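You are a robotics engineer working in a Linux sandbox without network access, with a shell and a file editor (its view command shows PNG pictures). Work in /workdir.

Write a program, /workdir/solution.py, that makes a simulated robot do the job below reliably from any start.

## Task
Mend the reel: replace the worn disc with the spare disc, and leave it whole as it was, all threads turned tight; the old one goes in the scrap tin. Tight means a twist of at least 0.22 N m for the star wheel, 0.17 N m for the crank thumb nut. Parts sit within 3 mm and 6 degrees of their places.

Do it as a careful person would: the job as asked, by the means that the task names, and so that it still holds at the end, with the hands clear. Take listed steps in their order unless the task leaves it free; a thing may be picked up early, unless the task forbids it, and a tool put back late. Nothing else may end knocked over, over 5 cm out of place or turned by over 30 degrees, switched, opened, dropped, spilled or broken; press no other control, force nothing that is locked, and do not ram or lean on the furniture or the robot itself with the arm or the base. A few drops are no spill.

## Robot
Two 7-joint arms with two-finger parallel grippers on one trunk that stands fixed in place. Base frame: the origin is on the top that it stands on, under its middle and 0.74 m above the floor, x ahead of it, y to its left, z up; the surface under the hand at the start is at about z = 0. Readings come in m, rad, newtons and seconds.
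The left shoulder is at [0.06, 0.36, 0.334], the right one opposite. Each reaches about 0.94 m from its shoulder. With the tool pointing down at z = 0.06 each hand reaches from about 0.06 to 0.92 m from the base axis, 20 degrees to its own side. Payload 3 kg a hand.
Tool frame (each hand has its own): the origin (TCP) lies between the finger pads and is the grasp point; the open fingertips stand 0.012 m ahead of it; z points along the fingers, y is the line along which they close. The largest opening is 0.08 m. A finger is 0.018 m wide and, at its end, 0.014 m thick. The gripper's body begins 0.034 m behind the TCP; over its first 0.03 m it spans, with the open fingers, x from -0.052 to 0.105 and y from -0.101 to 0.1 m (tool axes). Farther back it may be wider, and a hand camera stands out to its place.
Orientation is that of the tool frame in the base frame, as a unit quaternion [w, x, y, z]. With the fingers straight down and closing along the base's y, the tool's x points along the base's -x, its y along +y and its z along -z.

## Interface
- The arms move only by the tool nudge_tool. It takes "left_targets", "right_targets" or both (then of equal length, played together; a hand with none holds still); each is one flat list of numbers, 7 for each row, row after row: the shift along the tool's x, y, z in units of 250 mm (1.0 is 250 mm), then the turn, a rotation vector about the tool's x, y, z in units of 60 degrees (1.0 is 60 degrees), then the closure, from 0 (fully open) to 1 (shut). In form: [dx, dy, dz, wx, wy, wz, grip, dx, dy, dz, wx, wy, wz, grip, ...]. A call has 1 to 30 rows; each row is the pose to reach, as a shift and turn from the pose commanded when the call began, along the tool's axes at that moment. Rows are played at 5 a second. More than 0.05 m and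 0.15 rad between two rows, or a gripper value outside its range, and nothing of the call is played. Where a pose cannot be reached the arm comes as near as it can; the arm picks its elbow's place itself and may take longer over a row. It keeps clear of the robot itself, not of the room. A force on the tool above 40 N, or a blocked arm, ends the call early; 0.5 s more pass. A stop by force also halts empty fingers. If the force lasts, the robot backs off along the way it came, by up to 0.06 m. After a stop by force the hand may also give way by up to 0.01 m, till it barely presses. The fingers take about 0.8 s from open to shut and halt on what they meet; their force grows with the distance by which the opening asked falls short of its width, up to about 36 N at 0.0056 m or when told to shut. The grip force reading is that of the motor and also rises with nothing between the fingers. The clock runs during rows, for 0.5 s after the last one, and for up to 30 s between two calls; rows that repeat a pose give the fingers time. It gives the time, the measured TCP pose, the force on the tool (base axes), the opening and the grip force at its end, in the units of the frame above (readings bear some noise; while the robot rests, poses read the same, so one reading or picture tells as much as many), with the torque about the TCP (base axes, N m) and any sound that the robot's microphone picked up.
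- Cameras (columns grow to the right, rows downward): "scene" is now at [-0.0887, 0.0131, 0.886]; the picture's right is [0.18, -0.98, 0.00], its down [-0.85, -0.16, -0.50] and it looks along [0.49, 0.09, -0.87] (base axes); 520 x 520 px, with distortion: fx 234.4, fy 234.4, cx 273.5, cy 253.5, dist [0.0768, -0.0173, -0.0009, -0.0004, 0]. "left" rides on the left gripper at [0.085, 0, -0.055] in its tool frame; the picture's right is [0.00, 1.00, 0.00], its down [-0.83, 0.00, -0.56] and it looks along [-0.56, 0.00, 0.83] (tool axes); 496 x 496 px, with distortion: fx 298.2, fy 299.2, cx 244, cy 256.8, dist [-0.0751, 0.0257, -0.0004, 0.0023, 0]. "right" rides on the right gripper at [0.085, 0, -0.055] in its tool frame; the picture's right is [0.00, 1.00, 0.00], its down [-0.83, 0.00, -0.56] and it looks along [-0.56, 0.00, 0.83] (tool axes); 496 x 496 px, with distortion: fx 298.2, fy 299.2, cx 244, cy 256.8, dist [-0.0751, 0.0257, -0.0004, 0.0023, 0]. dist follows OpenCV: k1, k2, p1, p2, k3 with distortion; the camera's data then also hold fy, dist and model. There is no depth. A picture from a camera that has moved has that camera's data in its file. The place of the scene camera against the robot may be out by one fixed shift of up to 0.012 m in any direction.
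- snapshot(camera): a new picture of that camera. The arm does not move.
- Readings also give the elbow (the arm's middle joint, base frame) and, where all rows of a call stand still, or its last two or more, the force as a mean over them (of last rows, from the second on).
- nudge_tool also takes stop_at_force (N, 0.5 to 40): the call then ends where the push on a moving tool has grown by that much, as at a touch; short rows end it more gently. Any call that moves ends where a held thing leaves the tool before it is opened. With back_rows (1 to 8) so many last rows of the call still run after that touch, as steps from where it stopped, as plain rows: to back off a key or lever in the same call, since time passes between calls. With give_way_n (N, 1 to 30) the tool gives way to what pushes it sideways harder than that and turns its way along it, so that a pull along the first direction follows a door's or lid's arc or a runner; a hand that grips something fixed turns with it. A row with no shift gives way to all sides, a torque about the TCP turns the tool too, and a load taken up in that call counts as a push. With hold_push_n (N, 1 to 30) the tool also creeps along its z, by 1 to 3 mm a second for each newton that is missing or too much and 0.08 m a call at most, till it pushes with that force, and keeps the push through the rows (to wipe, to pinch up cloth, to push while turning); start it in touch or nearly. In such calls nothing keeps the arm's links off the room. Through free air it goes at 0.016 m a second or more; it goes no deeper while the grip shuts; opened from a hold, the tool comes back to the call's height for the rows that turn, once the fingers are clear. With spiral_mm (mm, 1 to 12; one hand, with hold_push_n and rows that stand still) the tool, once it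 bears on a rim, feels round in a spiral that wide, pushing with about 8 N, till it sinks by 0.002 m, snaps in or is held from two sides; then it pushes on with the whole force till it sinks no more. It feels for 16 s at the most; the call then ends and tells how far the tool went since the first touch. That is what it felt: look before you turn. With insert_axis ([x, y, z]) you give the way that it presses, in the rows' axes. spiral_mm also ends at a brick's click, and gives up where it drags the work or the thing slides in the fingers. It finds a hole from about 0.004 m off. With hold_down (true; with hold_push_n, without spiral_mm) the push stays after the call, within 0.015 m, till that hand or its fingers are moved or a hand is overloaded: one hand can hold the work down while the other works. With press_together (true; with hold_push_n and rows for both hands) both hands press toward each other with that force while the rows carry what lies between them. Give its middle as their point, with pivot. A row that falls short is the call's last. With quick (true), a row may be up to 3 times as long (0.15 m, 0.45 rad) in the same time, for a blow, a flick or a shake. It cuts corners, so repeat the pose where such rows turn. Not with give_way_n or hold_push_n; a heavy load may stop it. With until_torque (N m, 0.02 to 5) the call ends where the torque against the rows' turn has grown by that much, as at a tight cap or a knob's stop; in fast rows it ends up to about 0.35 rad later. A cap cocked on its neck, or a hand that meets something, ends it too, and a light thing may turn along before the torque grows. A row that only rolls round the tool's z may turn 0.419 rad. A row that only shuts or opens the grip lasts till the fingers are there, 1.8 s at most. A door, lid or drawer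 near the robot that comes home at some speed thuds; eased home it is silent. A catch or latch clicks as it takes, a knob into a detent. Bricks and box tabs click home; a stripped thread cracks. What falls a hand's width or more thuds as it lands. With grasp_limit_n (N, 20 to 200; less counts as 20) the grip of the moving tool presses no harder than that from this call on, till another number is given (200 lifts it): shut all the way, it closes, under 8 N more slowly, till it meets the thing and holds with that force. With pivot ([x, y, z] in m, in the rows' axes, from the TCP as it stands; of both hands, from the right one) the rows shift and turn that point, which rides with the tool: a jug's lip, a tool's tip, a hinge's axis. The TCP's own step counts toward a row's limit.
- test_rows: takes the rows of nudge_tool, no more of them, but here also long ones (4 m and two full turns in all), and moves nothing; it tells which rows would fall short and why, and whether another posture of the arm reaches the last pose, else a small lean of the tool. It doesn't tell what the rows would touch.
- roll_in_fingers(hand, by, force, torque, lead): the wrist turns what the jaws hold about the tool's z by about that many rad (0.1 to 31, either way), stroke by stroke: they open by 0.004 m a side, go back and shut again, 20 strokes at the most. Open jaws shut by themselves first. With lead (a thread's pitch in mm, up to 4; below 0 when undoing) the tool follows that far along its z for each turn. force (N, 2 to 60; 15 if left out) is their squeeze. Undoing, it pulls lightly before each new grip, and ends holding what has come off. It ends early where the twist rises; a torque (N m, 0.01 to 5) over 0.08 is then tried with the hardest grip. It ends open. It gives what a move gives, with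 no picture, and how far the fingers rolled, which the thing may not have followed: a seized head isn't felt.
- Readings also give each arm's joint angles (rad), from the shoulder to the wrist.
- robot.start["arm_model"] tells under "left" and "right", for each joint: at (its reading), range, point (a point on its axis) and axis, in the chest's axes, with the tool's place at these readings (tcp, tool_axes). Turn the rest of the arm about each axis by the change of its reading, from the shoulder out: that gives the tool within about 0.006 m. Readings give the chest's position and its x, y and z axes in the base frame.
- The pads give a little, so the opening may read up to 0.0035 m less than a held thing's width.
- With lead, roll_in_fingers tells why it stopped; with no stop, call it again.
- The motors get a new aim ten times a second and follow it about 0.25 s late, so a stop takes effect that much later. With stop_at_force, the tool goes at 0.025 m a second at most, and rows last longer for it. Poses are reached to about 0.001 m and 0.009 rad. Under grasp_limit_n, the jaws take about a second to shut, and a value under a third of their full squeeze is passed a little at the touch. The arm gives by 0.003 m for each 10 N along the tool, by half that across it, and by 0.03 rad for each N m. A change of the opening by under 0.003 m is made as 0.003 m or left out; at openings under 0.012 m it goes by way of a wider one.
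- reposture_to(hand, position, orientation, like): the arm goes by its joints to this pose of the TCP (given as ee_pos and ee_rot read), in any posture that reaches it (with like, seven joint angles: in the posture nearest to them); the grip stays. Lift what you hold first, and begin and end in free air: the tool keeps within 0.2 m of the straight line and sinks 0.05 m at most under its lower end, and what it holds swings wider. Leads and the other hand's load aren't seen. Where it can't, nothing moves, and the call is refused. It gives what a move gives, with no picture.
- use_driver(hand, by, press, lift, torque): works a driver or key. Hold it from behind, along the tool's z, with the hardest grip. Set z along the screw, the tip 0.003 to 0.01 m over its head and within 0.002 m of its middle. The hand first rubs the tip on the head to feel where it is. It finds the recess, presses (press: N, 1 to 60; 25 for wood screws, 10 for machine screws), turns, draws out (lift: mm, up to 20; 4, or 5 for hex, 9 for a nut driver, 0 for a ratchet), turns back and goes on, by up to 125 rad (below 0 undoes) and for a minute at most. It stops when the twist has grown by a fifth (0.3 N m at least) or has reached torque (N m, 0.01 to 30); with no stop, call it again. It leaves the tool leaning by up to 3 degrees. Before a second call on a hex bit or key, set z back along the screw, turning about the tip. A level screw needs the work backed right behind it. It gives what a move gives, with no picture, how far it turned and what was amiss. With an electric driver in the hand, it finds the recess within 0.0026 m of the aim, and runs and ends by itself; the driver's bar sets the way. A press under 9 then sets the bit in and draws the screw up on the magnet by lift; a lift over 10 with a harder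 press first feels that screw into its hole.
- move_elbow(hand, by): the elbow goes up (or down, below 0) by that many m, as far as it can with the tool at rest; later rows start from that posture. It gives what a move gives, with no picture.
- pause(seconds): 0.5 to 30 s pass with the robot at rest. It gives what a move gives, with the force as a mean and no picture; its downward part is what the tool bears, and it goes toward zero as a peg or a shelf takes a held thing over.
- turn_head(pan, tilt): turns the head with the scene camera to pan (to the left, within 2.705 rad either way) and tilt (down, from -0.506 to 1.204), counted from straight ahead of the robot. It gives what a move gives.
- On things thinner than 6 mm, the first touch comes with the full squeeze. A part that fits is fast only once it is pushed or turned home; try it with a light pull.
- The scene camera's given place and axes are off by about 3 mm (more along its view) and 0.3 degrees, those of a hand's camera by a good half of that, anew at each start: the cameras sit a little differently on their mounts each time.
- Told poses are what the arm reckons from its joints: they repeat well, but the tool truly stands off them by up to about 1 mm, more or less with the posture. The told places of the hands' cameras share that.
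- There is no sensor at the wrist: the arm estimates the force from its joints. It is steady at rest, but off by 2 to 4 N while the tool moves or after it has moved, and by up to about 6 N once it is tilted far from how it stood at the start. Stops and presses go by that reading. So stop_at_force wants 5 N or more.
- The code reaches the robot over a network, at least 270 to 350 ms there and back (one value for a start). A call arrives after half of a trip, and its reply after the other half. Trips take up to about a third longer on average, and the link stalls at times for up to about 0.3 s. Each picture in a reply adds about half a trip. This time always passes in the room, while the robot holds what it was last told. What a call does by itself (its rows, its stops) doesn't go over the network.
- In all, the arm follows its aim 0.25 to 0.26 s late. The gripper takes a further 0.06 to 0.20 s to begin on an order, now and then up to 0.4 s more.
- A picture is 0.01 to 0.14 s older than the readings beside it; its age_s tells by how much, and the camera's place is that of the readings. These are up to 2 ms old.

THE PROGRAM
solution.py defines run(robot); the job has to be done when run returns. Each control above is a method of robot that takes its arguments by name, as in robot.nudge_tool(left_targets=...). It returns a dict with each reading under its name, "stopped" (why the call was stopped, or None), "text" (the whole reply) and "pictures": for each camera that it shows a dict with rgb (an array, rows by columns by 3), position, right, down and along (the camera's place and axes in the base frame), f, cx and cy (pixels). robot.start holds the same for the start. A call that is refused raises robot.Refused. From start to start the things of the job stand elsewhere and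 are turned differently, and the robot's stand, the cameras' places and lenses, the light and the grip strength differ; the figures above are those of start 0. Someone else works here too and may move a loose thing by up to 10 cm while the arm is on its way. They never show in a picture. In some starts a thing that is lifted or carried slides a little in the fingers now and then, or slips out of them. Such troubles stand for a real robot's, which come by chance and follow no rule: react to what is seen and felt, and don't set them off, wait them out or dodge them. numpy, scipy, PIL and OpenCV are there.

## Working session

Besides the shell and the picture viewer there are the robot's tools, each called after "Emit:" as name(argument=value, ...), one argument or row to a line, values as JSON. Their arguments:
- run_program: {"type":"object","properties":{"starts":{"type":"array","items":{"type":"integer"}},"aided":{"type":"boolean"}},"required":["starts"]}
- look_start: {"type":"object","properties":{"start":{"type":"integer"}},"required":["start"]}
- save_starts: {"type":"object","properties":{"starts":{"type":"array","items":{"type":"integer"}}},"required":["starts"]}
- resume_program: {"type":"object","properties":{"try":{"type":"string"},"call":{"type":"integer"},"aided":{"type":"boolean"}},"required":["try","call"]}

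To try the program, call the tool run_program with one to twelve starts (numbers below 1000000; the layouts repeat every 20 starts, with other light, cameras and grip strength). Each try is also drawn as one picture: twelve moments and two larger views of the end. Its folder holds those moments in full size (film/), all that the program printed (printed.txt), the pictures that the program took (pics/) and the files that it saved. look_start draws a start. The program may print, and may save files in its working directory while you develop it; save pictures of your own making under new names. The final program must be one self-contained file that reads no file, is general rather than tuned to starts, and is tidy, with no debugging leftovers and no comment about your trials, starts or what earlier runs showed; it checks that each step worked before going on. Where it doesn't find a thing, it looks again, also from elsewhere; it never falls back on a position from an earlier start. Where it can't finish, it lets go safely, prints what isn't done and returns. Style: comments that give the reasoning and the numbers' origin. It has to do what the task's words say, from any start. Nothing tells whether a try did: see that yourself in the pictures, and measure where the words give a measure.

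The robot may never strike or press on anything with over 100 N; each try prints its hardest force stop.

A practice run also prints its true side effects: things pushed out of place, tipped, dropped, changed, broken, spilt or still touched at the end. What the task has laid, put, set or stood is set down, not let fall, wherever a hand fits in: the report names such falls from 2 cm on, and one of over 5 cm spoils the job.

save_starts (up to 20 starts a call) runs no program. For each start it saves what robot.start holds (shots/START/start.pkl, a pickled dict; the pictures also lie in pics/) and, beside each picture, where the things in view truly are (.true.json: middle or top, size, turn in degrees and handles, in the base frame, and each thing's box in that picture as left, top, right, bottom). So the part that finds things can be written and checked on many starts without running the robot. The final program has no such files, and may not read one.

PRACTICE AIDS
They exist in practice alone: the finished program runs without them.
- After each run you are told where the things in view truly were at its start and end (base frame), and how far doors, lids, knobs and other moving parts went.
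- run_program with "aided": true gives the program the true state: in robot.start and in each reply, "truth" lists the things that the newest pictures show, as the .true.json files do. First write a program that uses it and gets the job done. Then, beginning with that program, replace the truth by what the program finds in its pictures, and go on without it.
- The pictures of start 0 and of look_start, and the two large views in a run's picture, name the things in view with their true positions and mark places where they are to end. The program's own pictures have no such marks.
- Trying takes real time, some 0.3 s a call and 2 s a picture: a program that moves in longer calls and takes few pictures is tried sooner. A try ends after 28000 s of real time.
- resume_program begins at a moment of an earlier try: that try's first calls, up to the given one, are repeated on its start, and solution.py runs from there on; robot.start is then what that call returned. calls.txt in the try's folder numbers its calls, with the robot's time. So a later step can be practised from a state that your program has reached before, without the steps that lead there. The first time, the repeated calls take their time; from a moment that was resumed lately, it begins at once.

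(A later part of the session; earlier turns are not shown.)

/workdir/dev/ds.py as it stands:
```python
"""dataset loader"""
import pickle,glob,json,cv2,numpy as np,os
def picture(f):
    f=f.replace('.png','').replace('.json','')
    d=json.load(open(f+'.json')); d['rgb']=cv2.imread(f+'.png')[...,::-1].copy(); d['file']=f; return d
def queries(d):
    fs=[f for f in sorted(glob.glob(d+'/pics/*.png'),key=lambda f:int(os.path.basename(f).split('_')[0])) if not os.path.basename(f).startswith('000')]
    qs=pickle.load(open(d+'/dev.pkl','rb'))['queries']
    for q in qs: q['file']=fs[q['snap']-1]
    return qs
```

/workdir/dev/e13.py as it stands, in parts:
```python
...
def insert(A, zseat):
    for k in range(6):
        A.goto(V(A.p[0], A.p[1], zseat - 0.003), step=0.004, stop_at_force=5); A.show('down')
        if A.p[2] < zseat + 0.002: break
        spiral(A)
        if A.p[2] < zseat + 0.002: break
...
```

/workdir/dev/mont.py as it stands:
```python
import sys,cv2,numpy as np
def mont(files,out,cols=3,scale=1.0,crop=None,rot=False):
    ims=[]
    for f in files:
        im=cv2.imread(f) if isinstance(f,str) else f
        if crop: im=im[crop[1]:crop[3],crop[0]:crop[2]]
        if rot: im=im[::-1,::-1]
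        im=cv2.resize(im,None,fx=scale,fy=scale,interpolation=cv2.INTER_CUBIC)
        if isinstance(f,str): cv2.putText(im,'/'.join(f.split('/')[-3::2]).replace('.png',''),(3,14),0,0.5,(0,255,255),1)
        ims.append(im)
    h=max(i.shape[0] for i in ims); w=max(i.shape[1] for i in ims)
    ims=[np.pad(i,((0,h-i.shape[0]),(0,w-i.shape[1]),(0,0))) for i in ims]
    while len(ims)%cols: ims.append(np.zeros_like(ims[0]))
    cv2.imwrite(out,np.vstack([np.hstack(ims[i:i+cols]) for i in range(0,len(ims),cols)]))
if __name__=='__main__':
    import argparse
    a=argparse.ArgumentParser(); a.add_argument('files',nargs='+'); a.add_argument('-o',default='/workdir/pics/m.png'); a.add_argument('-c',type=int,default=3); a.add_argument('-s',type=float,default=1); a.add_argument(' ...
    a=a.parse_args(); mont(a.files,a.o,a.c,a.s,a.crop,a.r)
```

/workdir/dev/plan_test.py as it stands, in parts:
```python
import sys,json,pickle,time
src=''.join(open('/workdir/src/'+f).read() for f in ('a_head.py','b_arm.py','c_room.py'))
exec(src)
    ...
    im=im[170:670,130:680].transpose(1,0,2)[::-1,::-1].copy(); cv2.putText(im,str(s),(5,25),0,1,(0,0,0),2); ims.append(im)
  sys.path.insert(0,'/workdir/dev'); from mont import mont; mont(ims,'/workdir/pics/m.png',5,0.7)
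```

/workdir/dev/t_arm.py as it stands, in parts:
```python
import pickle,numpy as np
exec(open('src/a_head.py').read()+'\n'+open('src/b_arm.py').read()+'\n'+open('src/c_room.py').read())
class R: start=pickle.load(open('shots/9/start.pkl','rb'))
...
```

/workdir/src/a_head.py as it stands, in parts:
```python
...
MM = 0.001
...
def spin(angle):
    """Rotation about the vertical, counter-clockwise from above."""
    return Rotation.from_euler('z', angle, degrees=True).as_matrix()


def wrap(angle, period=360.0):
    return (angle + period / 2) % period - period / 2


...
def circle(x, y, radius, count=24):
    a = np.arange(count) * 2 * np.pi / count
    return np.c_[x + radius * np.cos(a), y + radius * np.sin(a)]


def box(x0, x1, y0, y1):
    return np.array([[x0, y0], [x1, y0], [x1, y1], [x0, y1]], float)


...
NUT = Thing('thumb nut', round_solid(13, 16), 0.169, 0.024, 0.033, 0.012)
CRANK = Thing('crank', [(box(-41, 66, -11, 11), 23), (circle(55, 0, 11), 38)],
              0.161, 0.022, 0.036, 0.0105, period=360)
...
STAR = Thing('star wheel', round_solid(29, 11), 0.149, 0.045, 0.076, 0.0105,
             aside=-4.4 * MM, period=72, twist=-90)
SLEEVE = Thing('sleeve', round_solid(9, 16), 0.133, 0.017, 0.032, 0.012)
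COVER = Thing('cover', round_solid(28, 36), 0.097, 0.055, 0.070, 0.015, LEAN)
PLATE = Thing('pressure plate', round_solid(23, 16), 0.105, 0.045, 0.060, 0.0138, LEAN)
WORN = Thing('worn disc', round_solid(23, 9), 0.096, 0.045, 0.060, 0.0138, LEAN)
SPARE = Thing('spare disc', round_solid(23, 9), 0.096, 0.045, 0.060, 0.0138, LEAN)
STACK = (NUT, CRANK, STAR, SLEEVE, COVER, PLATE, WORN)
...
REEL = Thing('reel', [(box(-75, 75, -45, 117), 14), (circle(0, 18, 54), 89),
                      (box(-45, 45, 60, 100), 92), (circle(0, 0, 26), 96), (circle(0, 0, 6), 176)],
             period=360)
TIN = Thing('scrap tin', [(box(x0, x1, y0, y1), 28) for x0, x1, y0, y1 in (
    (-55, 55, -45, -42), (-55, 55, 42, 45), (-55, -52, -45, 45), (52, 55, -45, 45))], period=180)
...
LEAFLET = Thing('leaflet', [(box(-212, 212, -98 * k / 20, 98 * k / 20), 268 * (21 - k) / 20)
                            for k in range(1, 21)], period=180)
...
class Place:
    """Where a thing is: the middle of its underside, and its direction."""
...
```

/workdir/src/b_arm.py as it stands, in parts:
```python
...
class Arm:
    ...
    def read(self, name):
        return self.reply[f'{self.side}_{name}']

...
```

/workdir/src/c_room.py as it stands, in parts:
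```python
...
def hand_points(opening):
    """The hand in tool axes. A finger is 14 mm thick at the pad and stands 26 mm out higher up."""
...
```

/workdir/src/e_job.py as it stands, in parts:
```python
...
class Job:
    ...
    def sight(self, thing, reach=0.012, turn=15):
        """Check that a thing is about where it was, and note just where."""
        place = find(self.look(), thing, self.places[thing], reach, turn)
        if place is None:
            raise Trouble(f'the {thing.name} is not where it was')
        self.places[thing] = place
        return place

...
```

View /workdir/pics/m1.png

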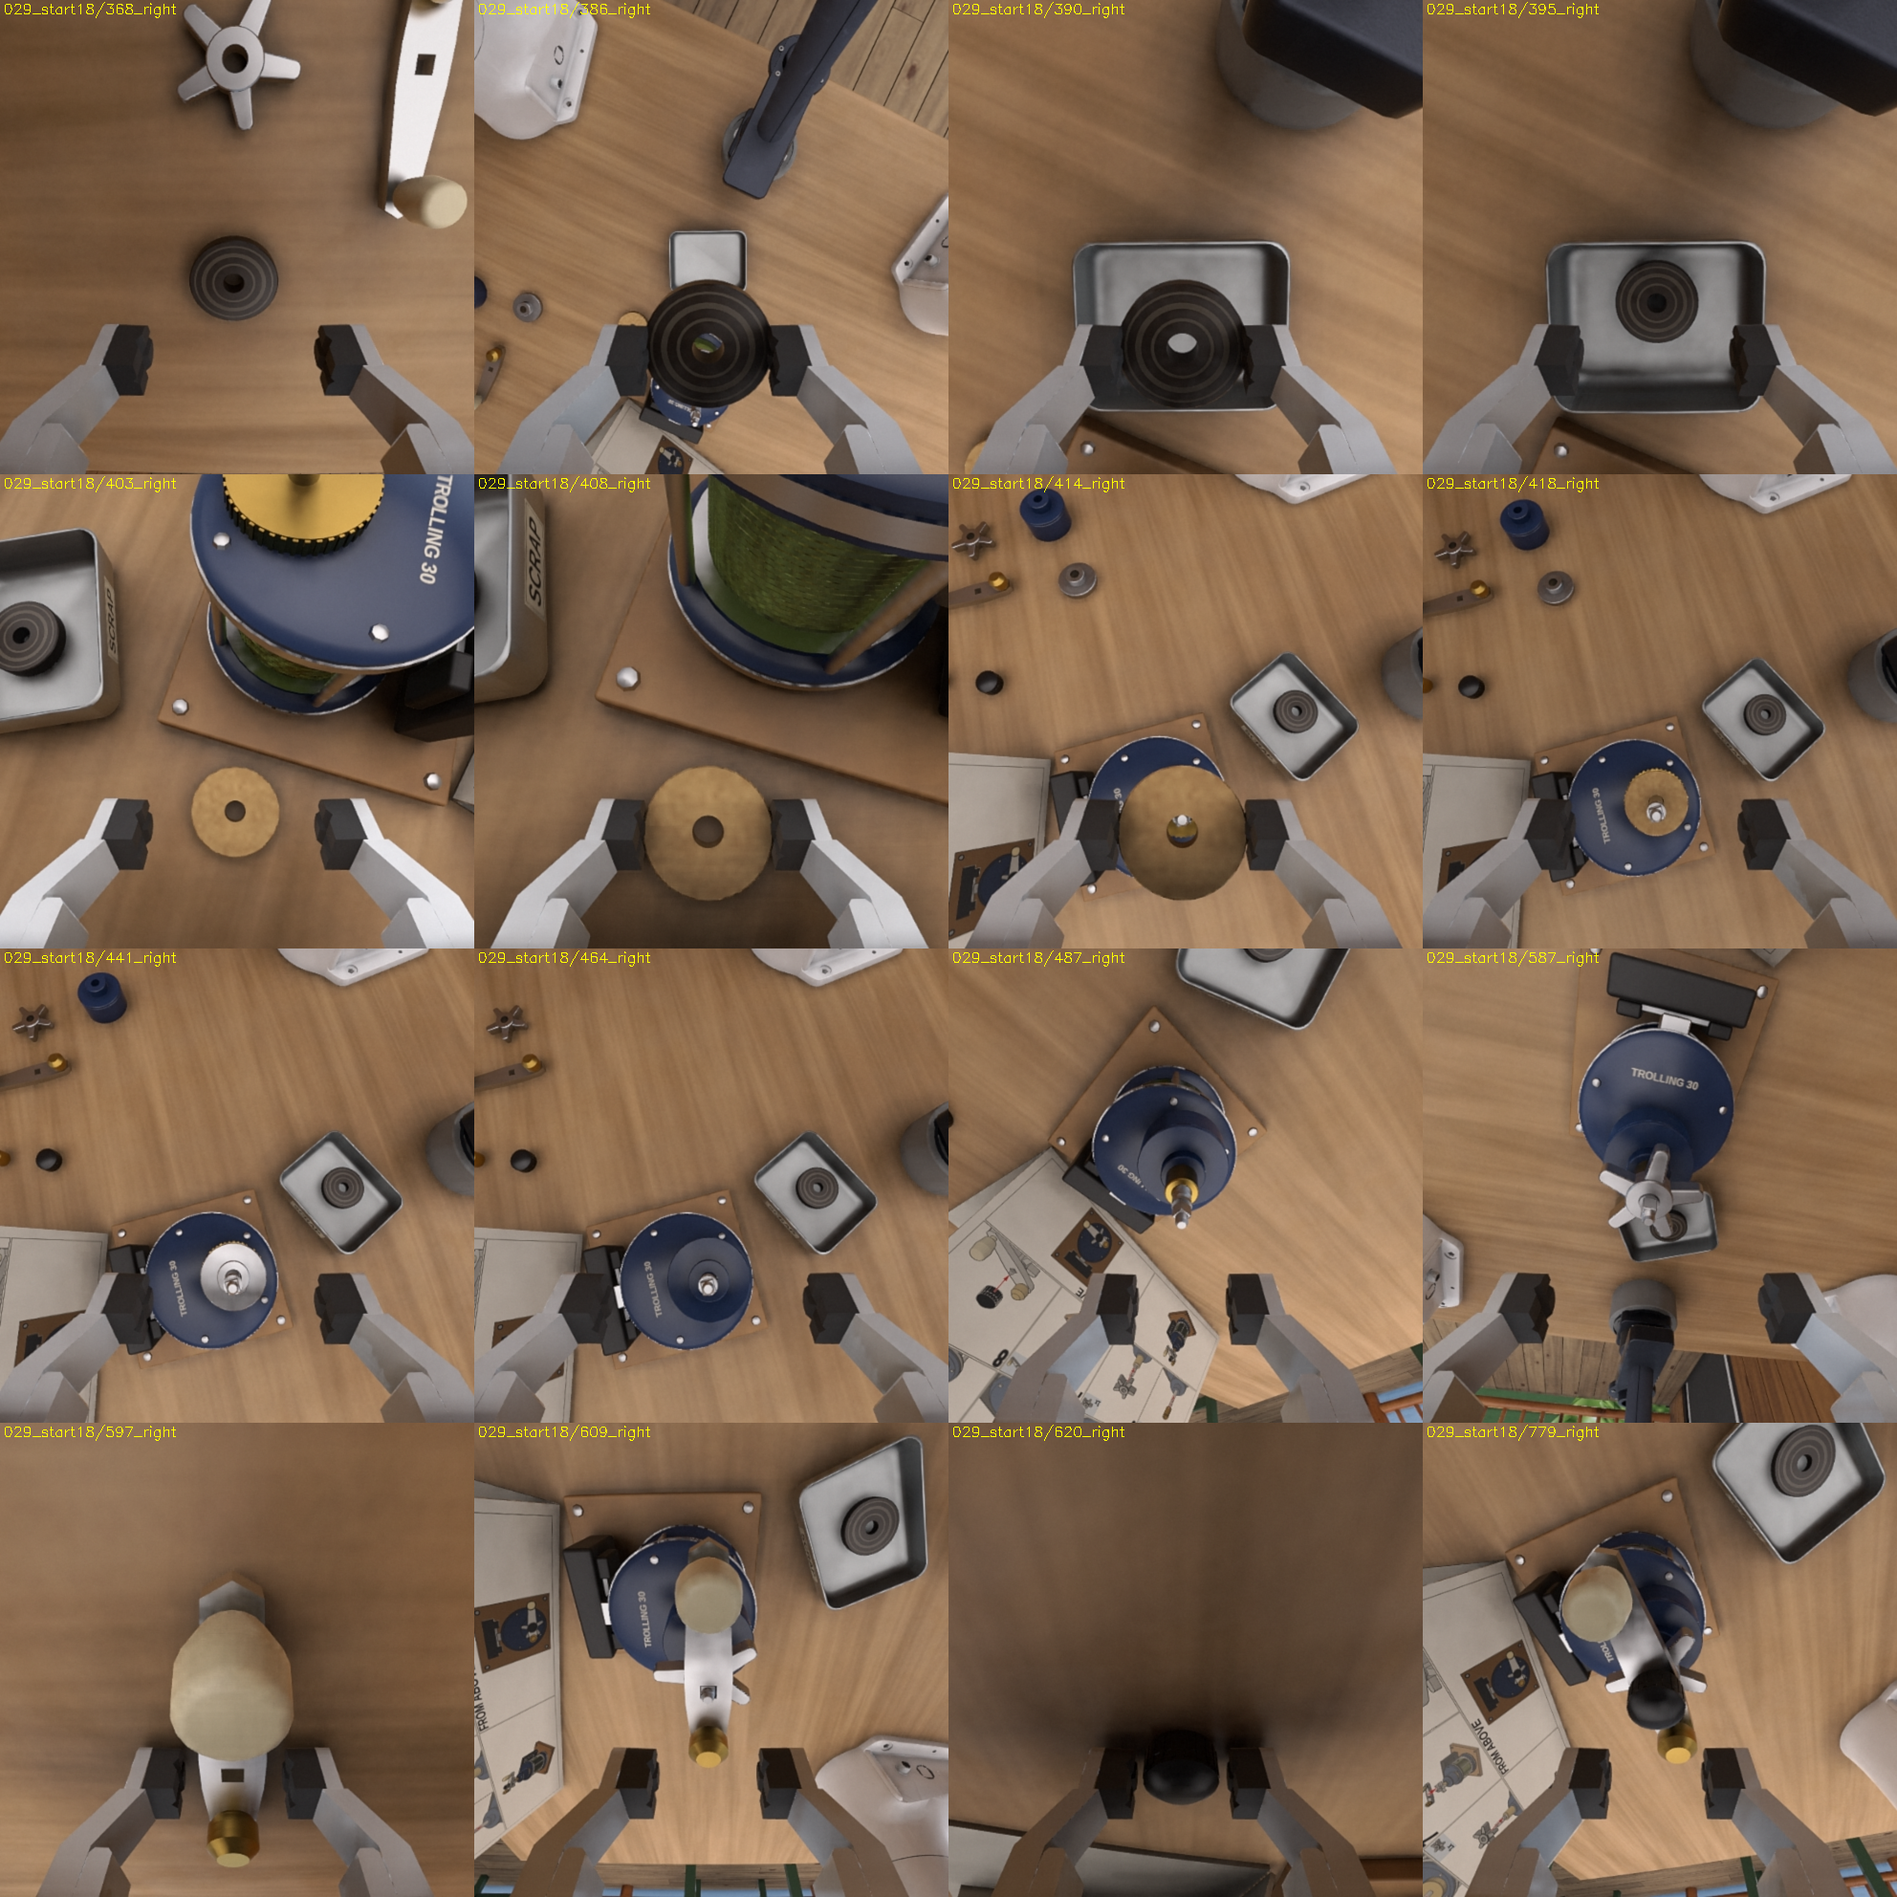

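View /workdir/pics/m2.png

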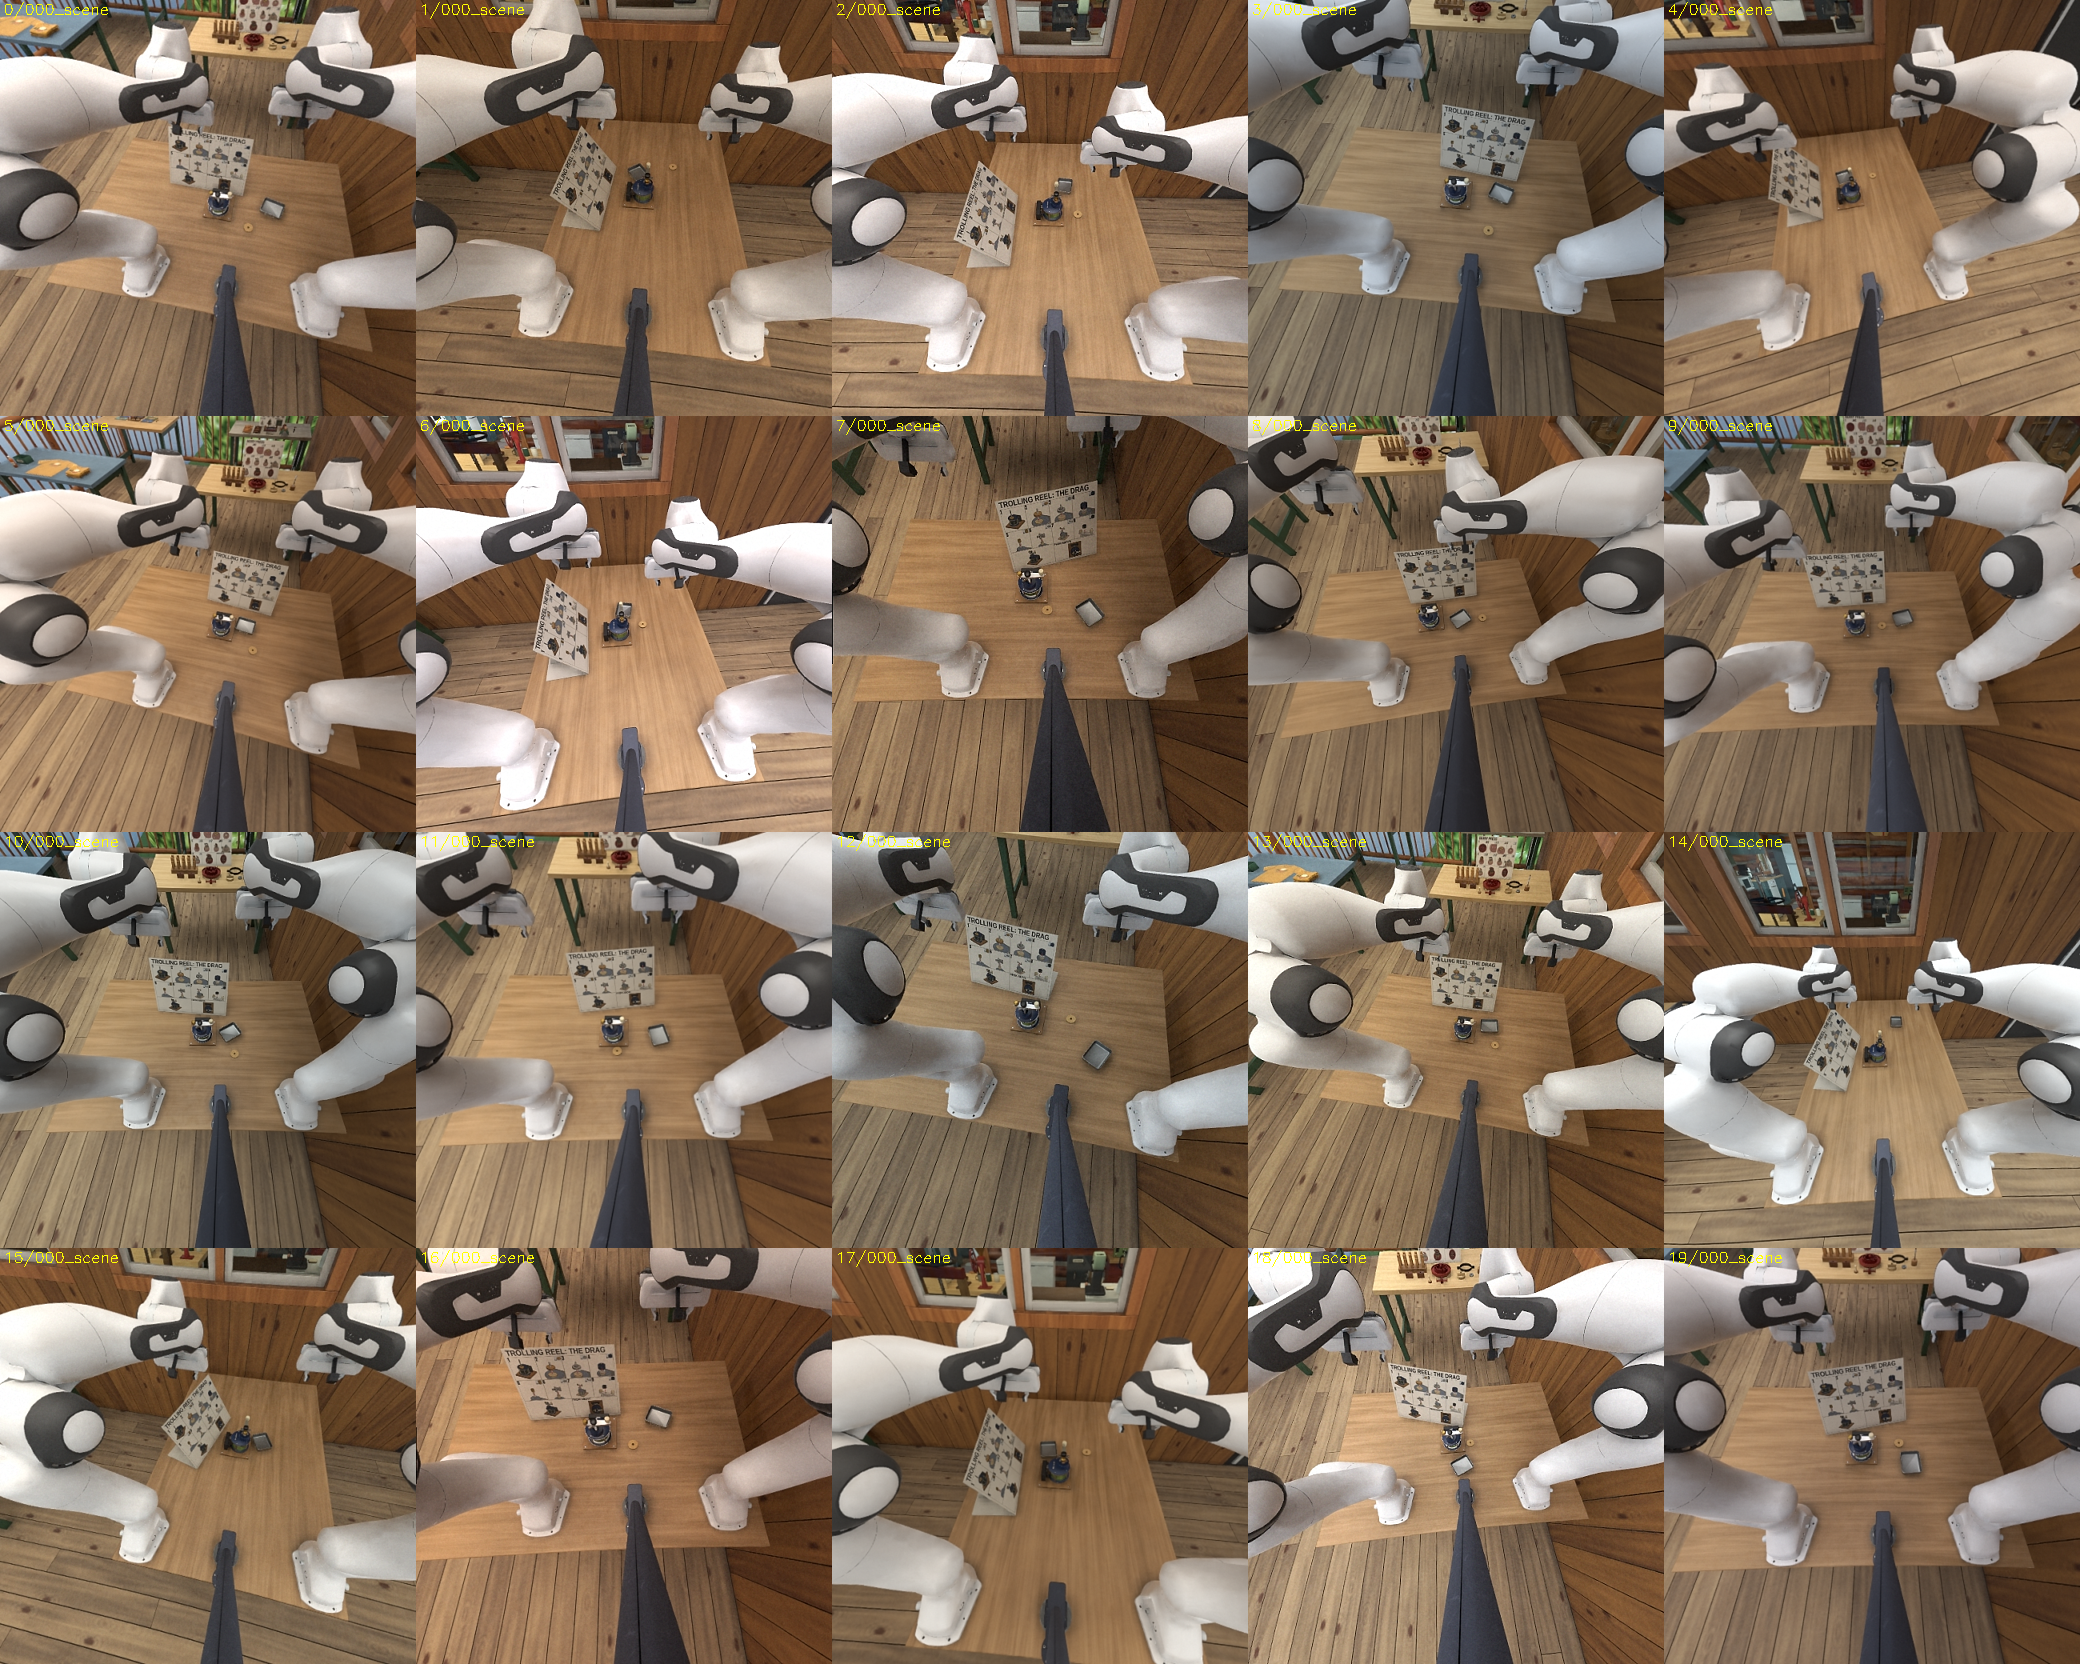

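```bash
cd /workdir && cat > src/d_see.py <<'EOF'


# ---------------------------------------------------------------------------------------------
# Seeing. Steel mirrors whatever is round it and the light changes, so things are found by their
# outlines. Each is drawn as a few convex bodies, given by their corners.

def level(outline, z):
    return np.c_[outline, np.full(len(outline), z)] * MM


def mark(outline, z):
    """A line on a face; it is drawn a hair above it, so that the face does not hide it."""
    return [level(outline, z + 0.1)]


def prism(outline, bottom, top):
    return [np.vstack([level(outline, bottom), level(outline, top)])] + mark(outline, top)


def ring(radius, x=0, y=0):
    return circle(x, y, radius, 36)


def turned(profile, x=0, y=0):
    """A body from the lathe, by its (radius, height) pairs."""
    return [np.vstack([level(ring(radius, x, y), z) for radius, z in profile])]


def rounded(x, y, radius):
    return cv2.convexHull(np.vstack([circle(a, b, radius) for a, b in
                                     box(radius - x, x - radius, radius - y, y - radius)]).astype(np.float32))[:, 0]


def mirrored(half):
    return np.array(half + [(x, -y) for x, y in half[::-1] if y], float)


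SHAPES = {
    NUT: turned([(12.5, 0), (12.5, 10), (11, 13), (7, 15.5)]),
    CRANK: prism(mirrored([(-40.5, 0), (-34, 7), (-5, 11), (8, 11), (60, 7), (65, 0)]), 0, 8)
    + mark(box(-3.5, 3.5, -3.5, 3.5), 8)
    + turned([(10, 8), (10, 18), (6, 23)], -30) + mark(ring(6, -30), 23)
    + turned([(6, 8), (10.5, 22), (10, 34), (7, 38)], 55),
    STAR: [body @ spin(a).T for a in range(0, 360, 72)
           for body in prism(mirrored([(8, 4.3), (26.5, 3), (28, 1.5)]), 0, 9)]
    + prism(ring(11.5), 0, 11) + mark(ring(5.3), 11),
    SLEEVE: prism(ring(9), 0, 16) + mark(ring(5.5), 16),
    COVER: prism(ring(27.5), 0, 26) + prism(ring(13), 26, 36) + mark(ring(5.5), 36),
    PLATE: prism(ring(23), 0, 8) + prism(ring(11), 8, 16) + mark(ring(5.5), 16),
    WORN: prism(ring(23), 0, 9) + mark(ring(5.5), 9),
    SPARE: prism(ring(23), 0, 9) + mark(ring(5.5), 9),
    TIN: prism(rounded(55, 45, 10), 0, 28),
    REEL: prism(box(-74, 74, -44, 116), 0, 12) + prism(box(-41, 41, 73, 95), 12, 85)
    + prism(ring(52.5, 0, 18), 75, 87),
    LEAFLET: [np.vstack([level(box(-210, 210, -96.5, 96.5), 0), level(box(-210, 210, -1, 1), 265)])],
}


def bodies_of(thing, place):
    turn = spin(place.yaw).T
    return [body @ turn + place.at for body in SHAPES[thing]]


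class View:
    """A picture without its distortion, and the edges in it."""
    FAINT = 0.025   # brightness change per pixel, as a share, that wood grain and noise reach

    def __init__(self, picture, shift=0.0):
        self.eye = np.array(picture['position']) + shift
        self.axes = np.c_[picture['right'], picture['down'], picture['along']]
        self.focus = np.array([picture['f'], picture['fy']])
        self.middle = np.array([picture['cx'], picture['cy']])
        lens = np.r_[np.c_[np.diag(self.focus), self.middle], [[0, 0, 1]]], np.array(picture['dist'], float)
        self.rgb = cv2.undistort(picture['rgb'], *lens)
        self.open = cv2.erode(cv2.undistort(np.ones(self.rgb.shape[:2], np.uint8), *lens), np.ones((5, 5)),
                              borderValue=0)
        # Each edge is kept as its direction doubled, so that dark on bright and bright on dark are
        # alike, and scaled to 1 on its crest, so that a faint edge counts as much as a strong one.
        tone = np.log(cv2.GaussianBlur(self.rgb.astype(np.float32), (0, 0), 0.9) + 15)
        dx, dy = (cv2.Sobel(tone, cv2.CV_32F, *order) / 8 for order in ((1, 0), (0, 1)))
        xx, yy, xy = (dx * dx).mean(2), (dy * dy).mean(2), (dx * dy).mean(2)
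        crest = cv2.dilate(xx + yy, np.ones((5, 5))) + self.FAINT ** 2
        self.edges = np.dstack([xx - yy, 2 * xy]) / crest[..., None]

    def project(self, points):
        local = (points - self.eye) @ self.axes
        return (local[..., :2] / np.maximum(local[..., 2:], 0.01) * self.focus + self.middle).astype(np.float32)

    def on_level(self, pixels, z):
        rays = np.c_[(pixels - self.middle) / self.focus, np.ones(len(pixels))] @ self.axes.T
        return self.eye + rays * ((z - self.eye[2]) / rays[:, 2:])

    def pixel_size(self, point):
        return np.linalg.norm(point - self.eye) / self.focus[0]

    def hide(self, bodies):
        for body in bodies:
            hull = cv2.convexHull(np.rint(self.project(body)).astype(np.int32))
            cv2.fillConvexPoly(self.open, hull, 0)
            cv2.polylines(self.open, [hull], True, 0, 5)

    def hide_hand(self, p, axes, opening):
        hand = hand_points(opening)
        self.hide(p + hand[(hand[:, 1] * side > 0) & (hand[:, 2] >= low) & (hand[:, 2] <= high)] @ axes.T
                  for side in (-1, 1) for low, high in ((-4.5 * MM, 1), (-0.036, -3.5 * MM)))

    def outline(self, bodies, spacing=3.0):
        """Points along the outlines, their doubled directions in the picture, and the share of them
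        that is in sight. Seen from above, a body hides whatever is within it and not higher."""
        hulls, points, ways, owners = [], [], [], []
        for owner, body in enumerate(bodies):
            pixels = self.project(body)
            order = cv2.convexHull(pixels, returnPoints=False).ravel()
            order = np.r_[order, order[0]]
            sides = np.diff(pixels[order], axis=0)
            lengths = np.linalg.norm(sides, axis=1) + 1e-6
            hulls.append((pixels[order[:-1]], sides / lengths[:, None], body[:, 2].max()))
            run = np.r_[0, np.cumsum(lengths)]
            stops = np.arange(spacing / 2, run[-1], spacing)
            side = np.searchsorted(run, stops) - 1
            # Equal steps in the picture are equal steps in inverse depth.
            depth = (body[order] - self.eye) @ self.axes[:, 2]
            share = (stops - run[side]) / lengths[side]
            share = share * depth[side] / (share * depth[side] + (1 - share) * depth[side + 1])
            points.append(body[order[side]] + share[:, None] * np.diff(body[order], axis=0)[side])
            ways.append(hulls[-1][1][side])
            owners += [owner] * len(stops)
        points, ways, owners = np.vstack(points), np.vstack(ways), np.array(owners)
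        pixels, shown = self.project(points), np.ones(len(points), bool)
        for owner, (corners, sides, top) in enumerate(hulls):
            inward = sides @ [[0, 1], [-1, 0]]
            inside = (pixels @ inward.T - (corners * inward).sum(1)).min(1) > -0.7
            shown &= ~(inside & (points[:, 2] < top + 1e-5) & (owners != owner))
        seen = shown & (sample(self.open, pixels[None])[0] > 0)
        x, y = ways[seen].T
        return points[seen], np.c_[y * y - x * x, -2 * x * y].astype(np.float32), seen.sum() / max(1, shown.sum())

    def field(self, blur):
        edges = self.edges * self.open[..., None]
        return cv2.GaussianBlur(edges, (0, 0), blur) if blur else edges


def sample(image, pixels):
    return cv2.remap(image, pixels, None, cv2.INTER_LINEAR)


def steps(reach, step):
    return np.linspace(-reach, reach, 2 * int(np.ceil(reach / step)) + 1)


def best_match(view, draw, guess, reach, turn, blur):
    """Try a grid of places for what `draw` gives; the best, with its score from -1 to 1."""
    field, pixel = view.field(blur), view.pixel_size(guess.at)
    step = max(blur, 0.3) * pixel
    shifts = np.array([(x, y, 0) for x in steps(reach, step) for y in steps(reach, step)])
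    radius = max(np.linalg.norm((body - guess.at)[:, :2], axis=1).max() for body in draw(guess))
    best = -1.0, guess
    for yaw in guess.yaw + steps(turn, np.degrees(1.5 * step / radius)):
        points, doubled, share = view.outline(draw(Place(guess.at, yaw)), 2 + blur)
        if share > 0.3:
            scores = (sample(field, view.project(points + shifts[:, None])) * doubled).sum(2).mean(1)
            if scores.max() > best[0]:
                best = float(scores.max()), Place(guess.at + shifts[scores.argmax()], yaw)
    return best


def match(view, draw, guess, reach, turn):
    """From coarse to fine, each pass within two steps of the one before."""
    pixel = view.pixel_size(guess.at)
    radius = max(np.linalg.norm((body - guess.at)[:, :2], axis=1).max() for body in draw(guess))
    for blur in (2.0, 1.0, 0.0):
        score, guess = best_match(view, draw, guess, reach, turn, blur)
        reach, turn = 1.5 * blur * pixel, turn and np.degrees(2 * blur * pixel / radius)
    return score, guess
EOF
cat > dev/vlib.py <<'EOF'
import sys; sys.path.insert(0,'/workdir/dev')
from ds import *
from mont import mont
S='/workdir/src/'
exec(''.join(open(S+f).read()+'\n' for f in ('a_head.py','b_arm.py','c_room.py','d_see.py')),globals())
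TH={t.name:t for t in (*STACK,SPARE,TIN,REEL,LEAFLET)}
def view_of(q,shift=np.zeros(3)):
    v=View(picture(q['file']),q['hand'][1]@shift if q['hand'] else 0)
    if q['hand']: v.hide_hand(*q['hand'])
    return v
def overlay(v,bodies,size=330,text='',margin=12,edges=False):
    pts,_,_=v.outline(bodies,3); px=v.project(pts); allp=np.clip(v.project(np.vstack(bodies)),0,v.rgb.shape[0]); lo,hi=allp.min(0)-margin,allp.max(0)+margin; c=(lo+hi)/2; k=size/(hi-lo).max()
    M=np.array([[k,0,size/2-k*c[0]],[0,k,size/2-k*c[1]]]); src=(255*(v.rgb[...,::-1]/255.)**0.65).astype(np.uint8)
    if edges: src=np.repeat((255*np.linalg.norm(v.edges,axis=2)).astype(np.uint8)[...,None],3,2)
    src[v.open==0]=src[v.open==0]*0.75+(40,0,0)
    im=cv2.warpAffine(src,M,(size,size),flags=cv2.INTER_CUBIC)
    for p in px*k+M[:,2]: cv2.circle(im,(int(p[0]*16),int(p[1]*16)),14,(0,255,0),-1,cv2.LINE_AA,4)
    cv2.putText(im,text,(2,12),0,0.42,(0,255,255),1); return im
EOF
cat > dev/v1.py <<'EOF'
from vlib import *
import time
ims=[]
qs=queries(sys.argv[1]); sel=sys.argv[2].split(',')
for i,q in enumerate(qs):
    if q['kind']!='near' or not any(s in q['thing'] for s in sel): continue
    th=TH[q['thing']]; v=view_of(q); g=Place(*q['guess']); t0=time.time()
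    s,pl=match(v,lambda p:bodies_of(th,p),g,q['reach'],q['turn'] if th.period else 0)
    e=(pl.at-q['true'][0])*1000
    print(i,q['thing'],'%.2f'%s,e.round(1),'%.1f'%wrap(pl.yaw-q['true'][1],th.period or 1e-3),'%.2fs'%(time.time()-t0))
    ims.append(overlay(v,bodies_of(th,pl),text='%d %.2f'%(i,s)))
mont(ims,'/workdir/pics/m1.png',6)
EOF
python3 dev/v1.py data/029_start18 nut,crank,star,sleeve
```

```text
8 thumb nut 0.39 [-3.1  0.9 -0. ] -0.0 0.01s
9 thumb nut 0.47 [0.3 1.2 0. ] 0.0 0.03s
10 crank 0.25 [-0.8  3.3  0.1] 0.2 0.18s
11 crank 0.43 [-0.5 -1.3  0. ] 0.1 0.28s
12 star wheel 0.43 [0.  1.4 0. ] 0.4 0.12s
13 star wheel 0.41 [-0.9 -0.9  0.5] -0.2 0.13s
14 star wheel 0.31 [ 1.9 -0.5  0. ] 0.5 0.18s
15 sleeve 0.47 [ 1.1 -0.5  0.8] -0.0 0.01s
16 sleeve 0.62 [-0.5  0.4  0. ] 0.0 0.01s
55 sleeve 0.43 [ 1.4 -1.   0. ] 0.0 0.01s
56 sleeve 0.66 [-0.3  0.1  0. ] 0.0 0.02s
57 sleeve 0.60 [-1.2  1.6  0. ] 0.0 0.02s
58 sleeve 0.52 [-1.1  1.6  0. ] -0.0 0.01s
59 sleeve 0.59 [ 0.8  2.  -0.2] 0.0 0.01s
60 sleeve 0.51 [-1.   1.4  0. ] 0.0 0.01s
61 star wheel 0.43 [1.7 2.1 0. ] 0.0 0.05s
62 star wheel 0.33 [ 1.9 -0.1  0. ] 0.9 0.13s
63 star wheel 0.34 [ 1.9 -1.4  0. ] 0.6 0.14s
64 star wheel 0.35 [ 1.1 -1.3  0. ] -0.1 0.13s
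65 star wheel 0.42 [-1.  -1.8 -0.3] -0.3 0.13s
66 star wheel 0.37 [1.5 0.2 0. ] 0.3 0.10s
67 crank 0.59 [ 2.1 -0.3  0. ] 0.0 0.05s
68 crank 0.43 [-0.4 -1.2  0. ] 0.2 0.16s
69 crank 0.29 [-2.3 -1.   0. ] 0.6 0.17s
70 crank 0.27 [-2.3 -1.4  0. ] 0.7 0.17s
71 crank 0.17 [-0.8  2.  -0.1] -0.2 0.17s
72 crank 0.39 [-0.8  2.1  0. ] 0.0 0.09s
73 thumb nut 0.79 [ 0.8 -0.4  0. ] 0.0 0.01s
74 thumb nut 0.45 [-1.3  1.5  0. ] 0.0 0.01s
75 thumb nut 0.39 [-0.9 -1.   0. ] 0.0 0.01s
76 thumb nut 0.41 [-0.1  1.3 -0. ] -0.0 0.01s
77 thumb nut 0.39 [-1.8  1.5  0.3] 0.0 0.01s
78 thumb nut 0.42 [-1.6 -2.2  0. ] 0.0 0.01s
```

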